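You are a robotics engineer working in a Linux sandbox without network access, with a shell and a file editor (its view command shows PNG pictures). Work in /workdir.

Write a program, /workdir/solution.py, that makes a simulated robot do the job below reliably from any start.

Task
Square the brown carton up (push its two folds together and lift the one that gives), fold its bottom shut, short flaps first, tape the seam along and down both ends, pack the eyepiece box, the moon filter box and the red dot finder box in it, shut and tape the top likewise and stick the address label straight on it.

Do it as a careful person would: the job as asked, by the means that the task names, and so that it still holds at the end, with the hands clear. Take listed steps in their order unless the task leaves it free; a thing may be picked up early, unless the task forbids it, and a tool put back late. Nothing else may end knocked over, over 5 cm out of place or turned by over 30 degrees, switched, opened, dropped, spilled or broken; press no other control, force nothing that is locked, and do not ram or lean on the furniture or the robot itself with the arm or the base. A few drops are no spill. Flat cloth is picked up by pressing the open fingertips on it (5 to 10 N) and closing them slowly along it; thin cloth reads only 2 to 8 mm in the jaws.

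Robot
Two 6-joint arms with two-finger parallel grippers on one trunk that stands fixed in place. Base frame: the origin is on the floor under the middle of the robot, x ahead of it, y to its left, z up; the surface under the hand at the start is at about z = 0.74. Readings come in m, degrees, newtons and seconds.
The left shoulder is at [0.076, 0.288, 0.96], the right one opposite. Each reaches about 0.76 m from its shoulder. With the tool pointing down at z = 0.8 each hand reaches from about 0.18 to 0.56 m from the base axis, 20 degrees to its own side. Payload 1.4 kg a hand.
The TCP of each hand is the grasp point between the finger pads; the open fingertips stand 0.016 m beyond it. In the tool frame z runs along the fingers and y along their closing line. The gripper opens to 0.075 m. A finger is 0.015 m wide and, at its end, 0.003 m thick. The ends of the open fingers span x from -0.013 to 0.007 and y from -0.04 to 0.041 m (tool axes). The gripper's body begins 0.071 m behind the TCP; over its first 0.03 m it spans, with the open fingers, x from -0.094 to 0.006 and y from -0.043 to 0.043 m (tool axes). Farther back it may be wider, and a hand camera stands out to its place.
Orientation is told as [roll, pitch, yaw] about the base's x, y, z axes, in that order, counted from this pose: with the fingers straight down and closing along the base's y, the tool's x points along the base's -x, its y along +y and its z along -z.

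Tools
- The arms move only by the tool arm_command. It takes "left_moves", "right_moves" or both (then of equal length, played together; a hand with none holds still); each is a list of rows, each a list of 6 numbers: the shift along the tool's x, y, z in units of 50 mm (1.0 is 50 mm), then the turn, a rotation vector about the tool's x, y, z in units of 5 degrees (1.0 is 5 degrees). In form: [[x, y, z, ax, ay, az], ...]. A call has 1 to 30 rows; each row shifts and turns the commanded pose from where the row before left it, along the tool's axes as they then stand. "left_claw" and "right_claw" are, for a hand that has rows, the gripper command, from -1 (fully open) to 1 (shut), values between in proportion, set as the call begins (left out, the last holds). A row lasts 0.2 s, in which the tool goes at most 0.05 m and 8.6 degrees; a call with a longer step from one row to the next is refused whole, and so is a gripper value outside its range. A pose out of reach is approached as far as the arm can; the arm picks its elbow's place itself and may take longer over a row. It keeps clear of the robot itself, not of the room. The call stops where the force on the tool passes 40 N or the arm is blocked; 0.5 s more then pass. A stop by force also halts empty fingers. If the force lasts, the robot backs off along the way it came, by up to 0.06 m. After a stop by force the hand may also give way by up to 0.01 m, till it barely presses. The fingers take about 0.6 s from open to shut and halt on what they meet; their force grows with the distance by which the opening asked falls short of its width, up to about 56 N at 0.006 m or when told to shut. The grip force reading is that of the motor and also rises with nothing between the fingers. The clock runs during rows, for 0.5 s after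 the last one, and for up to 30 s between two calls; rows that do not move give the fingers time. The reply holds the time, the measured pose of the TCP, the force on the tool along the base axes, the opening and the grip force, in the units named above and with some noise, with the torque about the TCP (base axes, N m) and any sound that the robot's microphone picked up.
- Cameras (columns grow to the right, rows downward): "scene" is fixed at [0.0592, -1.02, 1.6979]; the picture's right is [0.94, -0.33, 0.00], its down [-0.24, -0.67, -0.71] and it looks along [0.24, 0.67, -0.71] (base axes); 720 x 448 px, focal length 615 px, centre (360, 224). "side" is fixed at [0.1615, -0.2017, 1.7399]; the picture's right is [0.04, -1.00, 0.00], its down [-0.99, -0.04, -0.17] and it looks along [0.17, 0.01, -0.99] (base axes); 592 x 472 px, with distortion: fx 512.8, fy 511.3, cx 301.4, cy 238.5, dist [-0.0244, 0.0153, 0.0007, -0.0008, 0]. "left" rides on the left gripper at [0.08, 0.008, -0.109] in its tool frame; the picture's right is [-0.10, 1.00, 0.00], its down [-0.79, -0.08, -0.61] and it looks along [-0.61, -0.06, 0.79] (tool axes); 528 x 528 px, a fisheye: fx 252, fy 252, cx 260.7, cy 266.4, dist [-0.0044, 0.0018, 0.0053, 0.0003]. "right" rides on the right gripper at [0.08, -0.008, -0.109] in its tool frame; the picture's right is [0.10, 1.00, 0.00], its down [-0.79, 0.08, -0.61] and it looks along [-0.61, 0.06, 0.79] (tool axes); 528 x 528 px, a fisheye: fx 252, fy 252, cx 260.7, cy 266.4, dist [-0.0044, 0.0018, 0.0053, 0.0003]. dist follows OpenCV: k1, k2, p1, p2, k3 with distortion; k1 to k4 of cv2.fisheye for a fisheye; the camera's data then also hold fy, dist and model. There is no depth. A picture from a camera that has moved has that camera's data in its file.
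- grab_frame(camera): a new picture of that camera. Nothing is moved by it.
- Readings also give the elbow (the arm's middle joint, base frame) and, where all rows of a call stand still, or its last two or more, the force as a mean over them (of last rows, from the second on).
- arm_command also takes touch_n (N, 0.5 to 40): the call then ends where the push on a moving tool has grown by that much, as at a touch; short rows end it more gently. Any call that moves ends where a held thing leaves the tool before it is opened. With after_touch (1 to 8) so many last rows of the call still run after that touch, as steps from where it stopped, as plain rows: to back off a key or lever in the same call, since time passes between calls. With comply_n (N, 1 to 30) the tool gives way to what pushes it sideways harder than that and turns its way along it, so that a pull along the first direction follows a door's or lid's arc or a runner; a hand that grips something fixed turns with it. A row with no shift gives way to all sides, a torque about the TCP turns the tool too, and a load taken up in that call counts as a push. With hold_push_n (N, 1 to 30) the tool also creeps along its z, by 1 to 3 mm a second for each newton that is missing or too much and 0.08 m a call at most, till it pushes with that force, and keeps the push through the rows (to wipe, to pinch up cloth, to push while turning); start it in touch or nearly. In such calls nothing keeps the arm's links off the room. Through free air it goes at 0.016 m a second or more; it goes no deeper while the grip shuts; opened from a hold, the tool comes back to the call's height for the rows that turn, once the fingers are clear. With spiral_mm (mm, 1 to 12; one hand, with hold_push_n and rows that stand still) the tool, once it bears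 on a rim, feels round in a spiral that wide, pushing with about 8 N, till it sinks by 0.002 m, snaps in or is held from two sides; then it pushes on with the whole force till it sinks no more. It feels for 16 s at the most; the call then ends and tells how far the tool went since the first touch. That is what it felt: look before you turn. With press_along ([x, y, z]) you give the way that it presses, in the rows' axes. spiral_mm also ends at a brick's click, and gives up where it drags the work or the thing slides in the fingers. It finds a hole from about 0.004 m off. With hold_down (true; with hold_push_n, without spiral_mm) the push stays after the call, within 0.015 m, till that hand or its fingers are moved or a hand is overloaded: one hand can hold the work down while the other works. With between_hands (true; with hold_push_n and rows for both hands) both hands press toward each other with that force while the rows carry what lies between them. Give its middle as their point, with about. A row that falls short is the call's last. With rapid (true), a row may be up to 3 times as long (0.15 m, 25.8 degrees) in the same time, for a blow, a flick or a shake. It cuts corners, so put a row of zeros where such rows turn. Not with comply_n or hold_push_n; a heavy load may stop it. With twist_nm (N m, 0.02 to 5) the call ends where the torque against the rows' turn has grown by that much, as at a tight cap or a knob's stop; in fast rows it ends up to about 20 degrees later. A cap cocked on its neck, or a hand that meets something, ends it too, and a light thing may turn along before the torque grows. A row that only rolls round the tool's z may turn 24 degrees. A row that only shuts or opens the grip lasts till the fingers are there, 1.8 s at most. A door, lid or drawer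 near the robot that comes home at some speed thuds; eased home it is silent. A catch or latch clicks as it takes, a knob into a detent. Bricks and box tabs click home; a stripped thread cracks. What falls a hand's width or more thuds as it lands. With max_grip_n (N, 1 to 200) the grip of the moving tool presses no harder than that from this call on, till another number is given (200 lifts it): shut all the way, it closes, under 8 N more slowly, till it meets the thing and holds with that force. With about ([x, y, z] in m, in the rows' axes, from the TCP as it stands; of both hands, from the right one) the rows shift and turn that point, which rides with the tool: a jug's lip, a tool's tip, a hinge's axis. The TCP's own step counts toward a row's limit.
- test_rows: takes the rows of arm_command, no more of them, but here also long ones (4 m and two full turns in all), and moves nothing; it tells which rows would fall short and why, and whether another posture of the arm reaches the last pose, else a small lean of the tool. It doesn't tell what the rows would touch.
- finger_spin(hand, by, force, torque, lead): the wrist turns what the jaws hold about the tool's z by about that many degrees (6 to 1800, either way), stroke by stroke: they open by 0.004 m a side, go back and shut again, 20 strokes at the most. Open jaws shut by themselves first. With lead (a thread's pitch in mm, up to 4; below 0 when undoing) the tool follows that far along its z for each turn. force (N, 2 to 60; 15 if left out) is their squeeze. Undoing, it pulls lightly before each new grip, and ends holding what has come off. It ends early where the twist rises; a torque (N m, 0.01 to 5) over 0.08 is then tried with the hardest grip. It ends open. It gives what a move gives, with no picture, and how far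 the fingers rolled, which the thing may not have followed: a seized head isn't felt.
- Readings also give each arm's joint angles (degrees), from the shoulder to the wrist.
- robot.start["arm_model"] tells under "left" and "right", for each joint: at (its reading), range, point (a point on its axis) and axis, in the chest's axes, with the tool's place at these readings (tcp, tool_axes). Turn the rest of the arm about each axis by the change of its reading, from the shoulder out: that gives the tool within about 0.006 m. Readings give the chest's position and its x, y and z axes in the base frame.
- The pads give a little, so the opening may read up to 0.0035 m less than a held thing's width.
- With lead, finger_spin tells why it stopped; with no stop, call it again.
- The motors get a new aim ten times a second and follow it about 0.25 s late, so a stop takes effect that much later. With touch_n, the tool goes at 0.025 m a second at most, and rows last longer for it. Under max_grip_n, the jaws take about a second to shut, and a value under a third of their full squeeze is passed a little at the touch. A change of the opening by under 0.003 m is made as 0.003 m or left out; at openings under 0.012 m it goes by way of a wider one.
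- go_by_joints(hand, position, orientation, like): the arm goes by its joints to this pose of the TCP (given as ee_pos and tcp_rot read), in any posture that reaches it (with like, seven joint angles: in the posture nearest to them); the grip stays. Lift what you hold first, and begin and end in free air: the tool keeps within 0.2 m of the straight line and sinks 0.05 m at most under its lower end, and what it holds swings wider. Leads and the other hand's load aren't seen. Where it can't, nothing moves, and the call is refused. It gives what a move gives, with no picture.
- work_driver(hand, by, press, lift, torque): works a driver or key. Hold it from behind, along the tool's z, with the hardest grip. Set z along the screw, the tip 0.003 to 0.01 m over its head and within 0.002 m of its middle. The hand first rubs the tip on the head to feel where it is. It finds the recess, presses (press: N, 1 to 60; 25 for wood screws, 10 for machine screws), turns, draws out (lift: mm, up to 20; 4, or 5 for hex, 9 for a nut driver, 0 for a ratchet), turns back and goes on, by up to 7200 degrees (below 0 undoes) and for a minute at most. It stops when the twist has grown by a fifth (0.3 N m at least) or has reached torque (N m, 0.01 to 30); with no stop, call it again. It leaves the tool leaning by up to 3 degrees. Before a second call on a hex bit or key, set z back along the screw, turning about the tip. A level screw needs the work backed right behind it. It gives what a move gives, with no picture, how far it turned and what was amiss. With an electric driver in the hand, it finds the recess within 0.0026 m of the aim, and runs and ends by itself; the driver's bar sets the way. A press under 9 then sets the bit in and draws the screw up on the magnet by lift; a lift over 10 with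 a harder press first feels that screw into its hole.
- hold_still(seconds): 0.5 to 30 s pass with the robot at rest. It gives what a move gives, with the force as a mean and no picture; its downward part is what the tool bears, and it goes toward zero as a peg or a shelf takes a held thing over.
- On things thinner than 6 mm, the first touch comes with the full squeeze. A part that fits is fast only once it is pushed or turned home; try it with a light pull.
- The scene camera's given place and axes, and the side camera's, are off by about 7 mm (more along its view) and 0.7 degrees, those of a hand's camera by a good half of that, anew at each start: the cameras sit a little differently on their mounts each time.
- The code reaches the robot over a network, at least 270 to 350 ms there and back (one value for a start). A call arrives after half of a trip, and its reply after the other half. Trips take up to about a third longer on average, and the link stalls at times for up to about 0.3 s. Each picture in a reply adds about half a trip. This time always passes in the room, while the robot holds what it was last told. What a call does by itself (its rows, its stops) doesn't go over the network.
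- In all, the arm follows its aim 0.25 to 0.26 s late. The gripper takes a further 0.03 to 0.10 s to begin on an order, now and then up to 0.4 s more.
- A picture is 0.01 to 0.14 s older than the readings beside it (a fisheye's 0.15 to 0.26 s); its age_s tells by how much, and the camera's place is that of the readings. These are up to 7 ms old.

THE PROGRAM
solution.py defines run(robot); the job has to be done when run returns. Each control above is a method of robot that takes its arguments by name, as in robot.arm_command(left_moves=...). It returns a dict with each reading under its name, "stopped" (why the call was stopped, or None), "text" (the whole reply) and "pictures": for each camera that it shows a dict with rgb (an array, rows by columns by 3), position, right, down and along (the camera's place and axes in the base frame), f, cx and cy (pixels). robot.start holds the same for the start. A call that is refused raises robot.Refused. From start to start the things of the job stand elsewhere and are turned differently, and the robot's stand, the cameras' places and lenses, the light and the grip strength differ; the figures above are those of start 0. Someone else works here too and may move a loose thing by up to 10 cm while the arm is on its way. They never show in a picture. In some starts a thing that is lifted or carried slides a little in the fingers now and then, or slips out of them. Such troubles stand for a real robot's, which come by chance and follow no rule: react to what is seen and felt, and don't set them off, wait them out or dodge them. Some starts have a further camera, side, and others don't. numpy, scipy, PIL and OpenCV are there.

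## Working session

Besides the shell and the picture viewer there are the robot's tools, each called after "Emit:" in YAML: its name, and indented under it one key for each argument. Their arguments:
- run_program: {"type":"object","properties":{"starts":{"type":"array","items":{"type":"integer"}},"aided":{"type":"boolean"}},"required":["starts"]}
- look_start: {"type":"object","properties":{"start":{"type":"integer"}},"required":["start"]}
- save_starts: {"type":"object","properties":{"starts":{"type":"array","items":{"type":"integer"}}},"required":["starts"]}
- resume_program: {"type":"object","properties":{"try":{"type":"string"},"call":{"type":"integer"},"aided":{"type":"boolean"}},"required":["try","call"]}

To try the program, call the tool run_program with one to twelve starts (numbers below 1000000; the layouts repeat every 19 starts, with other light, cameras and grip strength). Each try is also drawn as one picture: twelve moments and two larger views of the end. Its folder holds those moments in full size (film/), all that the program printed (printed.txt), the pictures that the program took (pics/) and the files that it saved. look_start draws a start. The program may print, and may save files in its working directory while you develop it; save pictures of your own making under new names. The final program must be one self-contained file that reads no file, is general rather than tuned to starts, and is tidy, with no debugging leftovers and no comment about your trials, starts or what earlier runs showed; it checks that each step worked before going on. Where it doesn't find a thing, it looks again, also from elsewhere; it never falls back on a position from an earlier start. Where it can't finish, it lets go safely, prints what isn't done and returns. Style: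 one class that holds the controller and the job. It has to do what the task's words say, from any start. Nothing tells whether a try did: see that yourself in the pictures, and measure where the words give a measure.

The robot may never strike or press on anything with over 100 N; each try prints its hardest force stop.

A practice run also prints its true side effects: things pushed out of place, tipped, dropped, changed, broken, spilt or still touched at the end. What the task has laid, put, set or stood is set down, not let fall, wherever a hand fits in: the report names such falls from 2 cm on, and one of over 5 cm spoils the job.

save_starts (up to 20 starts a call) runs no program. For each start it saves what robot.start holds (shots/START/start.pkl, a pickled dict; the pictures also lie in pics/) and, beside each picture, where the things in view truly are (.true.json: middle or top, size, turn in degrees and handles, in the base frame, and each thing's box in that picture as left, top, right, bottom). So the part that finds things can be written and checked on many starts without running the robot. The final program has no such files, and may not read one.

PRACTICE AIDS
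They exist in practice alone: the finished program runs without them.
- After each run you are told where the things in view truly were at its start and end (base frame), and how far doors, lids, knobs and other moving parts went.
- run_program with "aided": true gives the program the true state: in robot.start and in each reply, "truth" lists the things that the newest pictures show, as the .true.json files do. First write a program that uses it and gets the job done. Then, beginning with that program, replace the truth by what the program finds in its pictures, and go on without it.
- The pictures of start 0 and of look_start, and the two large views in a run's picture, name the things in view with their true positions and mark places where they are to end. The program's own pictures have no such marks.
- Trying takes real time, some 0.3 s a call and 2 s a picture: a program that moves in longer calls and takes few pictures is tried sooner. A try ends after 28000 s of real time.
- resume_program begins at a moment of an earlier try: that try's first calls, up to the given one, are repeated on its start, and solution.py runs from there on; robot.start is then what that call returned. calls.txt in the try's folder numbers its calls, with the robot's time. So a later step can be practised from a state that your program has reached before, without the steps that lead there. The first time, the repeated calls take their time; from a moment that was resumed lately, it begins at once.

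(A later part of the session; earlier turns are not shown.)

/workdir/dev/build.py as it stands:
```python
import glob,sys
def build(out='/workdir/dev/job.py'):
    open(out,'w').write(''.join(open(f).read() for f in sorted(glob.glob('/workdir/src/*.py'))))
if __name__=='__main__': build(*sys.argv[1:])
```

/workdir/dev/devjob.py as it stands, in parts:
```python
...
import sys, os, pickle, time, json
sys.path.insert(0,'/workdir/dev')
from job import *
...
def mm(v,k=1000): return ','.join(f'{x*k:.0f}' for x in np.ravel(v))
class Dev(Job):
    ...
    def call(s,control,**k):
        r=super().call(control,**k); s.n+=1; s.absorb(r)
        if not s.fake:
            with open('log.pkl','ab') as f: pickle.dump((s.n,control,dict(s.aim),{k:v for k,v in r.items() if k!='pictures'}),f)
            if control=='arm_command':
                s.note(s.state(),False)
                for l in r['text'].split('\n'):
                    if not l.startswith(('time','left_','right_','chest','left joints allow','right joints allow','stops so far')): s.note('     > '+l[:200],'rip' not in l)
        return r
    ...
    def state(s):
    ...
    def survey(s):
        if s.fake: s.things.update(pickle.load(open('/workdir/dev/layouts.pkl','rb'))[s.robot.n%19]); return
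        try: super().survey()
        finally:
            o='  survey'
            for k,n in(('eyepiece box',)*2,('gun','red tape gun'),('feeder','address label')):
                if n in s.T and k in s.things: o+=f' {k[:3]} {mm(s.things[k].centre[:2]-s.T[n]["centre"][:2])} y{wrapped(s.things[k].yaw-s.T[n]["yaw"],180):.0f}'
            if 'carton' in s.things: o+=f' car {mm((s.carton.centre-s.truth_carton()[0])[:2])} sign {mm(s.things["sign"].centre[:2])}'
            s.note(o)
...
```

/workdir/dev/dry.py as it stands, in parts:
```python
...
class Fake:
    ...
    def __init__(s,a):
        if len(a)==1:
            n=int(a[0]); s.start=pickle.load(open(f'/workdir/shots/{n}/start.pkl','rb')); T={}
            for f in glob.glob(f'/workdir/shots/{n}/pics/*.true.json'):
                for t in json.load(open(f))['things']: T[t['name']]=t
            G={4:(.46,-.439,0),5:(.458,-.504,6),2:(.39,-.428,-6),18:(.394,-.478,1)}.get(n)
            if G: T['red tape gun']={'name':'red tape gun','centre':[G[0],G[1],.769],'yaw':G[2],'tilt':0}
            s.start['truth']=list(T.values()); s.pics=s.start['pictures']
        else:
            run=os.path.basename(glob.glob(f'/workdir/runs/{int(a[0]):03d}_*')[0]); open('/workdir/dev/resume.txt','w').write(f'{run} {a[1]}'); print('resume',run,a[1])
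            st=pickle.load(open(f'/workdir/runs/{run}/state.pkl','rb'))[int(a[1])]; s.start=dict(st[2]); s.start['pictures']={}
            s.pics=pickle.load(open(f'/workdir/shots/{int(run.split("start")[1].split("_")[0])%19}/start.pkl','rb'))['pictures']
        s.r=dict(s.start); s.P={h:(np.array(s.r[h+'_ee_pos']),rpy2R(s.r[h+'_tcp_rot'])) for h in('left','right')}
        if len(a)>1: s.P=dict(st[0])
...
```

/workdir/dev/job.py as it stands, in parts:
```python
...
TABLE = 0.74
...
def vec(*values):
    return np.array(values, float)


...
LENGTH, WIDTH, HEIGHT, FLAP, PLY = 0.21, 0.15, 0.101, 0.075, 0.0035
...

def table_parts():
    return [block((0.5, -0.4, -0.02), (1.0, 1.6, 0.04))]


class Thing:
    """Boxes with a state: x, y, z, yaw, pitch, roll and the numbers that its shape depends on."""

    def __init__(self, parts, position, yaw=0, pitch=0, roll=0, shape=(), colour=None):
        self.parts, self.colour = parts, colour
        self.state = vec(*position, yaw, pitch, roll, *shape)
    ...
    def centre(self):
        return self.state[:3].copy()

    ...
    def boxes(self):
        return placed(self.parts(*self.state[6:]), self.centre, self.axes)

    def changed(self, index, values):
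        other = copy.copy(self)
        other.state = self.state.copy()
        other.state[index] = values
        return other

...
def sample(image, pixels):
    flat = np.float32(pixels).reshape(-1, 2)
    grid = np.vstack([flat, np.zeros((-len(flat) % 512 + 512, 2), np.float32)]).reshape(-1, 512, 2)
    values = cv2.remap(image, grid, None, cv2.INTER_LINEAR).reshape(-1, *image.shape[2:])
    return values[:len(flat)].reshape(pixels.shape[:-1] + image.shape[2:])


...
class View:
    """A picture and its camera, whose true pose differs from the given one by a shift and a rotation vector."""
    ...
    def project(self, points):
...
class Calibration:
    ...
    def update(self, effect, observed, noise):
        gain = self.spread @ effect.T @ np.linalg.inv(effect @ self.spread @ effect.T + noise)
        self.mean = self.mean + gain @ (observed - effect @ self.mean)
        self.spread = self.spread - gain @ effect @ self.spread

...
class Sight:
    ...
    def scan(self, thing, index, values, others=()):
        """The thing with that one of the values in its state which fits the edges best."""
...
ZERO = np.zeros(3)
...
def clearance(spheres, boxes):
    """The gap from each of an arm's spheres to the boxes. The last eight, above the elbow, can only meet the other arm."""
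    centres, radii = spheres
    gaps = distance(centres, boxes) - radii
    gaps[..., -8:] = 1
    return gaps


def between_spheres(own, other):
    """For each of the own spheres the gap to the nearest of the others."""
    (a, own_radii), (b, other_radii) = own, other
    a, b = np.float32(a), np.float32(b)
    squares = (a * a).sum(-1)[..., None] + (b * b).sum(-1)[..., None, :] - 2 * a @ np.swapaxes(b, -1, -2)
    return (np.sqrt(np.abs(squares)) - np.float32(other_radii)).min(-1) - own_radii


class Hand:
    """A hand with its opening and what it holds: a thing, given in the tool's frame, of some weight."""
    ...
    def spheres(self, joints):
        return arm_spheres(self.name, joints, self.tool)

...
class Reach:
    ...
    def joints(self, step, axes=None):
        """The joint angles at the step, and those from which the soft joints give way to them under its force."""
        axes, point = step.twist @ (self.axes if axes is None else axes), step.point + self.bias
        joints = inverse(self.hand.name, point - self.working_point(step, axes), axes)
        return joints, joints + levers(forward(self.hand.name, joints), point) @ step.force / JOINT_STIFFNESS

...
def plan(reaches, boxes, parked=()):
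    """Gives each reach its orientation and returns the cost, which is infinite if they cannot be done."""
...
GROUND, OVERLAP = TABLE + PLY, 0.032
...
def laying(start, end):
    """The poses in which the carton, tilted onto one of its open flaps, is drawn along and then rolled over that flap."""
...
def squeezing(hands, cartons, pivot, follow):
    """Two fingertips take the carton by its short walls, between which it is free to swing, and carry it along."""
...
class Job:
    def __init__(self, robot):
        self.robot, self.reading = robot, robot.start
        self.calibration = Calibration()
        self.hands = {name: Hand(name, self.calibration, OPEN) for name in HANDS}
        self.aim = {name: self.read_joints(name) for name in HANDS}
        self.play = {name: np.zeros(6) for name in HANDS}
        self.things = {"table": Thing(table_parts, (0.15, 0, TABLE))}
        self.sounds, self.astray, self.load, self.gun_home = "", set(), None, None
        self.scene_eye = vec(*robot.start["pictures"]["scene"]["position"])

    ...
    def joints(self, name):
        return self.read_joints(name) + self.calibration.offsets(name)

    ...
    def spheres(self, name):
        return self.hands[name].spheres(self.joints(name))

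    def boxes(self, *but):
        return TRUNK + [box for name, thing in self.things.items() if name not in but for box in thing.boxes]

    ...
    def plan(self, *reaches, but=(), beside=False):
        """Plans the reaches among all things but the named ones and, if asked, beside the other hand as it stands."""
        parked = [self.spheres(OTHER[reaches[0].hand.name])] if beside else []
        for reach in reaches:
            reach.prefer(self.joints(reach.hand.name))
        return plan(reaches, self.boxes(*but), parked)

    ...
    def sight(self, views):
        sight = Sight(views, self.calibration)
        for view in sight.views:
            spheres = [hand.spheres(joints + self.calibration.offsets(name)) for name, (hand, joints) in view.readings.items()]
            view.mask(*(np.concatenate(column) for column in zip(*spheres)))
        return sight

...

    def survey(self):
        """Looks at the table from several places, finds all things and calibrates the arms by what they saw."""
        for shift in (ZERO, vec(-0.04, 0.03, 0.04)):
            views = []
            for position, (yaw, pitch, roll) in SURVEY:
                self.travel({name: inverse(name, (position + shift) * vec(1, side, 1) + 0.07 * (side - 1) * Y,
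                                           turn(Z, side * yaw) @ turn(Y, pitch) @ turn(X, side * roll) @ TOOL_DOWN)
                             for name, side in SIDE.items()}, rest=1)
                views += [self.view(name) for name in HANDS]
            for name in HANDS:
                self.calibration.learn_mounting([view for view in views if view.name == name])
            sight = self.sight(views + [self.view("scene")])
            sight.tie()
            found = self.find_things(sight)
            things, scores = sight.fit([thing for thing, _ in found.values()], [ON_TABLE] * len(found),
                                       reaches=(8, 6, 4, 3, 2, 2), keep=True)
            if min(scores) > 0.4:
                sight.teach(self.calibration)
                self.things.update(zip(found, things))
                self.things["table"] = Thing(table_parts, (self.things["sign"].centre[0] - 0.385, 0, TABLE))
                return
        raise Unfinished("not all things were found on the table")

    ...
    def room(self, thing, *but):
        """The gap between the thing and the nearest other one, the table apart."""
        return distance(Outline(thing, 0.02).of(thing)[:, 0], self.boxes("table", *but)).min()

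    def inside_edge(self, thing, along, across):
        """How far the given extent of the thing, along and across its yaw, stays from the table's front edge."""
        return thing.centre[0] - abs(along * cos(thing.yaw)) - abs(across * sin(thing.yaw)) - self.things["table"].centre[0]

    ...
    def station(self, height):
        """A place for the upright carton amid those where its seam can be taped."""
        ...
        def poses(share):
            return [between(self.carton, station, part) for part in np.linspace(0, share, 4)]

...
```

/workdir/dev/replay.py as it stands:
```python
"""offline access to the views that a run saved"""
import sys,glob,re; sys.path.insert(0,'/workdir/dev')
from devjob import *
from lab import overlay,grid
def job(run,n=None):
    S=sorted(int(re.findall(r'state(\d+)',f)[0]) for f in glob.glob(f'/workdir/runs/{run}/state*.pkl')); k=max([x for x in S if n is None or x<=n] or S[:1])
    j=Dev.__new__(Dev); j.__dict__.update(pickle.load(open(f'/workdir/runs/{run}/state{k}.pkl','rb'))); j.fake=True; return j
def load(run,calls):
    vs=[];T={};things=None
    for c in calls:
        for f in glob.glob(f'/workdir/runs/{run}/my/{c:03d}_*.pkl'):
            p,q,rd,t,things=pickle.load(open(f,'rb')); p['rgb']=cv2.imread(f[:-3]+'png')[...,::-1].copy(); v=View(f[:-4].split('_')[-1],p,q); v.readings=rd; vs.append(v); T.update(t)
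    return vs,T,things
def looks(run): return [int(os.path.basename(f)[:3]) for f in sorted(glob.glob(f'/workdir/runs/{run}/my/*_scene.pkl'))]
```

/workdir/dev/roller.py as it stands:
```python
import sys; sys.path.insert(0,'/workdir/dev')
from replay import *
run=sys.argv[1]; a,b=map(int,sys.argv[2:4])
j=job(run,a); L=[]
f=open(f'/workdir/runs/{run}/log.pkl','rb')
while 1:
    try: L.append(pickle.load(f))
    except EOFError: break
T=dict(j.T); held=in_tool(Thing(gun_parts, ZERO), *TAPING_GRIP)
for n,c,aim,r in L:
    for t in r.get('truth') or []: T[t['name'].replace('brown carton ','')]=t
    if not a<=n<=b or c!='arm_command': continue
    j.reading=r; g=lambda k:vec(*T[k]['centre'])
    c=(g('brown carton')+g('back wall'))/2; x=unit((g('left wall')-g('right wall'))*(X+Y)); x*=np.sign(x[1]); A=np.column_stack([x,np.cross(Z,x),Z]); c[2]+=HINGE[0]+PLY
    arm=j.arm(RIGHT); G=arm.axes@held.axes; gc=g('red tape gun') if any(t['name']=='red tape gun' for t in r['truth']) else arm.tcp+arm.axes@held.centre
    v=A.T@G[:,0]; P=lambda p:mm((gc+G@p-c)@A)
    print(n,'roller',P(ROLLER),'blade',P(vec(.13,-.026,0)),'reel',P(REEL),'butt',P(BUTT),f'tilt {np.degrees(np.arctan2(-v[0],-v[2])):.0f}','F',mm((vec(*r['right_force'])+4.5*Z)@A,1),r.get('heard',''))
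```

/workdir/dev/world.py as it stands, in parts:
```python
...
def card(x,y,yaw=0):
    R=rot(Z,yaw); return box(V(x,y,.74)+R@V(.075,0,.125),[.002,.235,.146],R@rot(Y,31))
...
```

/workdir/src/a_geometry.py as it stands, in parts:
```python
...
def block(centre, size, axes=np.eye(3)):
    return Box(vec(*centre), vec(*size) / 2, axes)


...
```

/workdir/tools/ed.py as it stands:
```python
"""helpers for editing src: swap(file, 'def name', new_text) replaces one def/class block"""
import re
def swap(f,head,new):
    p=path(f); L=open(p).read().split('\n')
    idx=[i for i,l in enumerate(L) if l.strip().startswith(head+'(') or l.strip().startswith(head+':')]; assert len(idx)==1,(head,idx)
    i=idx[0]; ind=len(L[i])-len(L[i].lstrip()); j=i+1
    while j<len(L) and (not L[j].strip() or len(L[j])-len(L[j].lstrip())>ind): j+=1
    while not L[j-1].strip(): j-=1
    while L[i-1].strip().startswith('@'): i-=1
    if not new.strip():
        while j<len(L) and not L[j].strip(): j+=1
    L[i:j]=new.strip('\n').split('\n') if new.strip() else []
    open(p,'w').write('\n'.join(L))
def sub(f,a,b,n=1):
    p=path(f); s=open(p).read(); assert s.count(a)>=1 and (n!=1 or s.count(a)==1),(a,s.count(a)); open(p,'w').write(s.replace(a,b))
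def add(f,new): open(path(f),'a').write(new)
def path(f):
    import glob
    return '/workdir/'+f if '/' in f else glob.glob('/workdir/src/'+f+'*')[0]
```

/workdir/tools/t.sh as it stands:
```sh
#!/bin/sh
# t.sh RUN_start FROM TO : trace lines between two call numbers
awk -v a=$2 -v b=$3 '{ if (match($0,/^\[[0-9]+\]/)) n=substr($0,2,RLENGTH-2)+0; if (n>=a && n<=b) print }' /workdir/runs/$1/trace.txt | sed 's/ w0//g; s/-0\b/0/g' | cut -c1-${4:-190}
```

View /workdir/v/m.png

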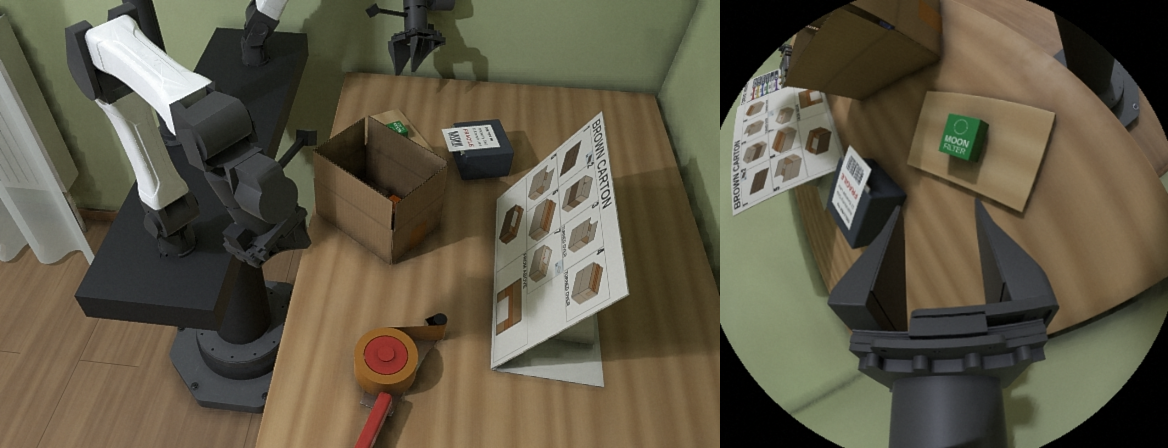

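```bash
cd /workdir && cat > /tmp/wall.py <<'EOF'
import sys; sys.path.insert(0,'/workdir/dev')
from devjob import *
Ls=pickle.load(open('dev/layouts.pkl','rb')); ims=[]
for n in range(19):
    st=pickle.load(open(f'shots/{n}/start.pkl','rb')); v=View('scene',st['pictures']['scene'],None); sg=Ls[n]['sign'].centre
    xs=np.arange(sg[0]-.45,sg[0]+.5,.004); ys=np.arange(.8,.2,-.003); g=np.stack(np.broadcast_arrays(xs[None],ys[:,None],TABLE),-1)
    im=sample(v.rgb,v.project(g)).astype(float); rg=np.median(np.log(im[...,0]+5)[:,110:200]-np.log(im[...,1]+5)[:,110:200],1); k=np.argmax(rg[4:]-rg[:-4])+2
    print(n,mm(sg[:2]),'yaw',round(Ls[n]['sign'].yaw),'edge',mm(ys[k]),'rel',mm(ys[k]-sg[1]),end=' | ')
    im=np.ascontiguousarray(np.uint8(im)[...,::-1]); cv2.line(im,(0,int(k)),(20,int(k)),(0,0,255),1); cv2.putText(im,str(n),(3,195),0,.6,(0,255,255),2); ims.append(cv2.resize(im,(190,160)))
ims.append(0*ims[0]); cv2.imwrite('v/m.png',np.vstack([np.hstack(ims[i:i+5]) for i in range(0,20,5)]))
EOF
python /tmp/wall.py
```

```text
0 608,-255 yaw 0 edge 479 rel 734 | 1 700,-172 yaw 0 edge 467 rel 639 | 2 590,-100 yaw 0 edge 575 rel 675 | 3 609,-98 yaw 0 edge 407 rel 505 | 4 648,-136 yaw 0 edge 491 rel 627 | 5 655,-200 yaw 0 edge 455 rel 655 | 6 595,-187 yaw 0 edge 476 rel 663 | 7 757,-160 yaw 0 edge 428 rel 588 | 8 641,-193 yaw 0 edge 413 rel 606 | 9 640,-170 yaw 0 edge 404 rel 574 | 10 658,-185 yaw 0 edge 476 rel 661 | 11 700,-120 yaw 0 edge 470 rel 590 | 12 650,-84 yaw 0 edge 548 rel 632 | 13 652,-184 yaw 0 edge 347 rel 531 | 14 540,-139 yaw 0 edge 491 rel 630 | 15 555,-201 yaw 0 edge 446 rel 647 | 16 648,-115 yaw 0 edge 506 rel 621 | 17 608,-185 yaw 0 edge 371 rel 556 | 18 590,-150 yaw 0 edge 515 rel 665 | 
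```

View /workdir/v/m.png

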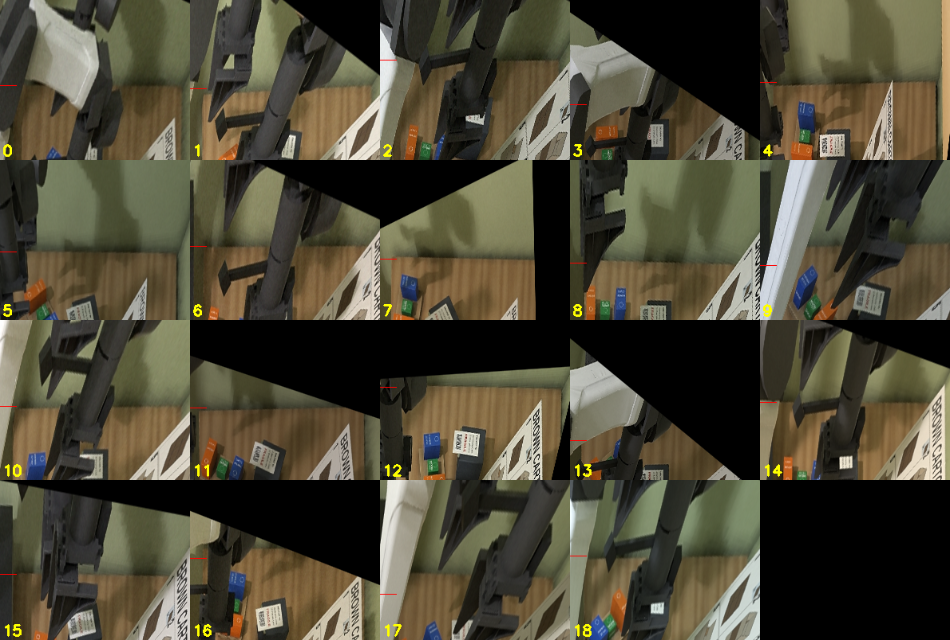

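```bash
cd /workdir && cat > /tmp/wall2.py <<'EOF'
import sys; sys.path.insert(0,'/workdir/dev')
from replay import *
for run in ('071_start1','071_start2','066_start4','071_start5','071_start7','071_start8','068_start12','071_start17'):
    j=job(run,17); vs,T,_=load(run,range(1,17)); s=j.sight(vs); sg=j.things['sign'].centre; o=[]
    xs=np.arange(sg[0]-.33,sg[0]+.1,.004); ys=np.arange(.7,.3,-.002); g=np.stack(np.broadcast_arrays(xs[None],ys[:,None],TABLE),-1)
    for v in s.views:
        if v.name==RIGHT: continue
        px=v.project(g); ok=sample(v.free,px)>0; im=sample(v.rgb,px).astype(float); r=np.log(im[...,0]+5)-np.log(im[...,1]+5)
        d=((r[6:]-r[:-6])*ok[6:]*ok[:-6]).mean(1); k=d.argmax()
        if d[k]>.06: o.append(f'{v.name[0]}{(ys[k+3]-sg[1])*1000:.0f}')
    print(run,mm(sg[:2]),o,'board',mm(j.things['board'].centre[:2]))
EOF
python /tmp/wall2.py
```

```text
071_start1 695,-171 ['l625', 'l623', 'l619', 'l619', 's619'] board 446,83
071_start2 586,-126 ['l678', 'l676', 'l672'] board 356,173Traceback (most recent call last):
  File "/tmp/wall2.py", line 4, in <module>
    j=job(run,17); vs,T,_=load(run,range(1,17)); s=j.sight(vs); sg=j.things['sign'].centre; o=[]
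                                                   ~~~~~~~^^^^
  File "/workdir/dev/devjob.py", line 105, in sight
    t=super().sight(views); loc=t.locate
  File "/workdir/dev/job.py", line 1384, in sight
    sight = Sight(views, self.calibration)
  File "/workdir/dev/job.py", line 512, in __init__
    self.effect = np.vstack([calibration.effect(view) for view in views])
                  ~~~~~~~~~^^^^^^^^^^^^^^^^^^^^^^^^^^^^^^^^^^^^^^^^^^^^^^
    return _nx.concatenate(arrs, 0, dtype=dtype, casting=casting)
           ~~~~~~~~~~~~~~~^^^^^^^^^^^^^^^^^^^^^^^^^^^^^^^^^^^^^^^
ValueError: need at least one array to concatenate
```

```bash
cd /workdir && sed -i "s/'066_start4',//" /tmp/wall2.py && python /tmp/wall2.py; python - <<'EOF'
import json,glob
t=json.load(open(glob.glob('/workdir/shots/5/*scene.true.json')[0])); t=t if isinstance(t,list) else t.get('things',t); print([x['name'] for x in t if 'carton' not in x['name']])
EOF
```

```text
071_start1 695,-171 ['l625', 'l623', 'l619', 'l619', 's619'] board 446,83
071_start2 586,-126 ['l678', 'l676', 'l672'] board 356,173
071_start5 646,-209 ['l661', 'l661', 'l657', 's657'] board 412,178
071_start7 746,-173 ['l625', 'l623', 'l619', 'l623', 's621'] board 450,249
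071_start8 642,-187 ['l639', 'l637', 'l633', 'l631'] board 347,206
068_start12 635,-76 ['l624', 'l626', 'l622', 's622'] board 439,214
071_start17 588,-192 ['l642', 'l640', 'l638', 's636'] board 327,107Traceback (most recent call last):
  File "<stdin>", line 2, in <module>
IndexError: list index out of range
```

```bash
cd /workdir && cat > dev/gaps.py <<'EOF'
"""gaps.py RUN FROM TO HAND: nearest things to the arm at each call"""
import sys; sys.path.insert(0,'/workdir/dev')
from replay import *
run=sys.argv[1]; a,b=map(int,sys.argv[2:4]); h=sys.argv[4]; j=job(run,a); f=open(f'/workdir/runs/{run}/log.pkl','rb')
while 1:
    n,c,aim,r=pickle.load(f)
    if n>b: break
    if n>=a and c=='arm_command':
        j.reading=r; sp=Hand(h,j.calibration,r[h+'_grip_width']).spheres(j.joints(h)); o={k:clearance(sp,t.boxes) for k,t in j.things.items()}; o['trunk']=clearance(sp,TRUNK); o['other']=between_spheres(sp,j.spheres(OTHER[h]))
        print(n,mm(np.degrees(j.joints(h)),1),'ymax',mm((sp[0][:,1]+sp[1]).max()),{k[:5]:(round(float(g.min())*1000),int(g.argmin()-len(g)),mm(sp[0][g.argmin()])) for k,g in o.items() if g.min()<.03})
EOF
python dev/gaps.py 071_start8 52 57 left; python dev/gaps.py 071_start5 408 411 left; python dev/gaps.py 071_start8 79 81 left; tools/t.sh 071_start8 79 82 100
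```

```text
52 91,37,125,-60,149,-73 ymax 355 {'carto': (16, -99, '222,-134,888'), 'trunk': (10, -10, '16,82,1162')}
53 91,37,125,-60,149,-73 ymax 355 {'carto': (16, -99, '222,-133,888'), 'trunk': (11, -10, '16,82,1162')}
54 91,38,125,-61,149,-73 ymax 355 {'carto': (18, -99, '220,-134,888'), 'trunk': (9, -10, '15,81,1161')}
55 92,38,126,-61,149,-72 ymax 355 {'carto': (21, -99, '217,-133,885'), 'trunk': (8, -10, '13,81,1160')}
56 85,39,127,-68,143,-76 ymax 355 {'carto': (4, -87, '239,-132,883'), 'trunk': (14, -47, '183,-95,882')}
57 84,40,127,-68,142,-76 ymax 355 {'carto': (4, -85, '236,-145,884'), 'trunk': (13, -43, '175,-117,884')}
408 -18,37,95,55,47,29 ymax 481 {}
411 14,35,92,53,90,39 ymax 355 {}
79 83,37,128,-66,125,-80 ymax 355 {'carto': (20, -99, '250,-166,884'), 'trunk': (18, -55, '181,-137,885')}
80 84,37,128,-66,125,-80 ymax 355 {'carto': (20, -99, '249,-166,884'), 'trunk': (18, -55, '181,-137,885')}
81 83,37,128,-67,125,-80 ymax 355 {'carto': (19, -99, '251,-164,883'), 'trunk': (17, -43, '168,-128,888')}
[79] 214 travel |l 244,-164,910 e0,-5,6 F1,0,1 w45 |r 326,-398,1028 e-4,4,-2 F-1,0,-1 
[80] 215 settle |l 244,-164,910 e0,-5,7 F0,0,1 w45 |r 326,-398,1028 e-4,4,-2 F-1,0,0 
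[81] 216 settle |l 246,-162,909 e-2,-5,7 F0,-1,1 w45 |r 326,-398,1028 e-4,4,-2 F0,-1,-1 
[82] 218 settle |l 291,-172,902 e-2,1,6 F-1,2,0 w45 |r 326,-398,1028 e-4,4,-2 F-1,0,0 
```

```bash
cd /workdir && cat > /tmp/e.py <<'EOF'
import sys; sys.path.insert(0,'/workdir/tools')
from ed import *
swap('b','def table_parts','''
def table_parts():
    """The top, from its front corner at the room's wall."""
    return [block((0.4, -0.8, -0.02), (0.8, 1.6, 0.04))]


def wall_parts():
    return [block((0.4, 0.115, 0.5), (1.6, 0.2, 1.4))]
''')
sub('f','''self.things = {"table": Thing(table_parts, (0.15, 0, TABLE))}''','''self.things = {name: Thing(parts, (0.15, 0.41, TABLE)) for name, parts in (("table", table_parts), ("wall", wall_parts))}''')
sub('f','''                self.things["table"] = Thing(table_parts, (self.things["sign"].centre[0] - 0.385, 0, TABLE))
''','''                self.find_table(sight)
''')
sub('f','''    def survey(self):''','''    def find_table(self, sight):
        """Finds the table's front edge and its end at the wall, which lie at about the same distances from the card."""
        table = Thing(table_parts, self.things["sign"].centre + vec(-0.385, 0.64, 0))
        for index in (0, 1):
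            table = sight.scan(table, index, table.state[index] + np.arange(-0.06, 0.06, 0.004), self.boxes("table", "wall"))
        self.things.update(table=table, wall=Thing(wall_parts, table.centre))

    def survey(self):''')
EOF
python /tmp/e.py; python dev/build.py; cat > /tmp/t.py <<'EOF'
import sys; sys.path.insert(0,'/workdir/dev')
from replay import *
for run in ('071_start1','071_start2','071_start5','071_start7','071_start8','068_start12','071_start17'):
    j=job(run,17); vs,T,_=load(run,range(1,17)); s=j.sight(vs); sg=j.things['sign'].centre; t=time.time(); j.find_table(s)
    print(run,mm(j.things['table'].centre-sg),f'{time.time()-t:.1f}s')
j=job('071_start7',342); j.fake=True; c=j.carton; print(c.state)
start = Thing(carton_parts, c.centre, c.yaw - 180, 0, 180, [90] + [0] * 4 + [90] * 4); pivot=vec(0,.035,-.02); boxes=j.boxes('carton')
for x,y,yaw in ((.48,-.1,-70),(.52,-.1,-60),(.55,-.14,-70),(.575,-.1,-60),(.575,-.16,-80),(.53,-.2,-80)):
    end=start.changed(slice(6),(x,y,GROUND+WIDTH/2,yaw,0,90)); poses=laying(start,end)
    print(x,y,yaw,'edge',mm(j.inside_edge(end,.105,.126)),'room',mm(min(j.room(p,'carton') for p in poses[1::2])),[round(plan([r],boxes),1) for r in squeezing(j.hands,poses,pivot,.7)],'first',[round(plan([r],boxes),1) for r in squeezing(j.hands,poses[:1],pivot,.7)])
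print([round(plan([r],boxes),1) for r in squeezing(j.hands,[c],ZERO,.7)], j.station(c.centre[2]).state[:4], {k:mm(t.centre[:2]) for k,t in j.things.items()})
EOF
python /tmp/t.py
```

```text
071_start1 -389,624,0 1.1s
071_start2 -381,676,0 1.0s
071_start5 -389,660,0 1.1s
071_start7 -389,624,0 1.2s
071_start8 -385,636,0 1.1s
068_start12 -377,628,0 1.1s
071_start17 -381,640,0 1.1s
[  0.538  -0.104   0.866 140.462   0.      0.     89.119  90.     90.     90.     90.     -1.927  -2.469   0.056   1.953]
0.48 -0.1 -70 edge -36 room 19 [np.float64(0.0), inf] first [np.float64(0.0), inf]
0.52 -0.1 -60 edge -3 room 63 [np.float64(0.0), inf] first [np.float64(0.0), inf]
0.55 -0.14 -70 edge 34 room 89 [np.float64(0.0), inf] first [np.float64(0.0), inf]
0.575 -0.1 -60 edge 52 room 60 [np.float64(0.0), inf] first [np.float64(0.0), inf]
0.575 -0.16 -80 edge 71 room 75 [np.float64(0.0), inf] first [np.float64(0.0), inf]
0.53 -0.2 -80 edge 26 room 43 [np.float64(0.0), inf] first [np.float64(0.0), inf]
[np.float64(0.0), inf] [  0.52   -0.12    0.866 132.   ] {'table': '361,0', 'red dot finder box': '434,159', 'eyepiece box': '459,297', 'moon filter box': '446,227', 'board': '450,249', 'feeder': '608,139', 'sign': '746,-173', 'carton': '538,-104', 'gun': '504,-467'}
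```

```bash
cd /workdir && python dev/roller.py 071_start5 594 613 | sed -E 's/blade.*tilt/tilt/'; for a in "5 180 186" "17 178 184" "7 191 197" "17 398 404"; do set -- $a; python dev/roller.py 071_start$1 $2 $3 | sed -E 's/roller //; s/blade.*F//' | tr '\n' '|'; echo; done; python dev/faces.py 71_5:628 71_7:223
```

```text
594 roller -116,13,-55 tilt -12 F -9,1,-1 rip
595 roller -116,7,-26 tilt -12 F -8,0,-2 snap, rip
596 roller -116,7,-2 tilt -12 F -7,-1,0 rip
597 roller -117,6,1 tilt -11 F -1,0,0 
598 roller -93,9,13 tilt -10 F -1,-1,1 
599 roller -91,11,11 tilt -11 F -1,0,7 rip
600 roller -39,13,11 tilt -5 F -2,-1,8 rip, rip
601 roller -39,13,11 tilt -5 F -3,-1,7 
602 roller -39,13,11 tilt -5 F -2,-1,7 
603 roller 12,8,10 tilt 13 F -1,-2,7 rip, rip
604 roller 46,5,10 tilt 29 F -2,0,7 rip
605 roller 86,4,8 tilt 40 F -1,1,7 rip
606 roller 86,4,8 tilt 40 F -1,1,6 
607 roller 88,4,8 tilt 40 F -1,1,6 
608 roller 109,8,9 tilt 42 F -2,1,3 rip
609 roller 141,8,-20 tilt 41 F 1,1,2 
610 roller 122,18,-18 tilt 45 F 5,-1,1 rip
611 roller 122,11,-66 tilt 44 F 6,0,1 rip, snap, rip
612 roller 130,-4,-49 tilt 23 F 3,-2,-1 rip, snap
613 roller 160,-7,30 tilt 41 F 0,-1,-1 
180 -117,16,-58  -10,-1,1 |181 -115,8,-30  -7,0,-1 rip|182 -114,10,-8  -7,-1,0 rip|183 -119,8,-2  -2,-0,2 |184 -101,8,11  -3,-1,2 |185 -97,8,11  -2,0,8 rip|186 -38,15,10  -2,-1,7 rip, rip|
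178 -119,5,-54  -10,-0,1 rip|179 -119,-1,-28  -6,1,-1 rip|180 -118,1,-7  -7,-2,-2 rip|181 -120,-0,-3  -1,0,-0 |182 -99,-1,17  -1,-1,1 |183 -94,3,9  -2,-1,7 rip|184 -41,4,10  -3,-1,8 rip|
191 -118,7,-36  -8,1,-0 rip|192 -117,8,-13  -7,-1,-1 rip|193 -121,6,-7  3,3,-1 |194 -110,4,8  -5,-2,2 |195 -102,6,10  -3,-2,0 |196 -97,5,10  -5,-3,10 rip|197 -44,11,10  -2,-1,8 rip, rip|
398 -119,8,-59  -10,0,0 |399 -118,3,-32  -7,1,-1 rip|400 -116,6,-10  -7,-1,-0 rip|401 -120,1,-4  1,1,-1 |402 -98,2,10  -3,-2,2 |403 -97,2,9  -2,-1,8 rip|404 -43,5,10  -3,-1,8 rip, rip|
```

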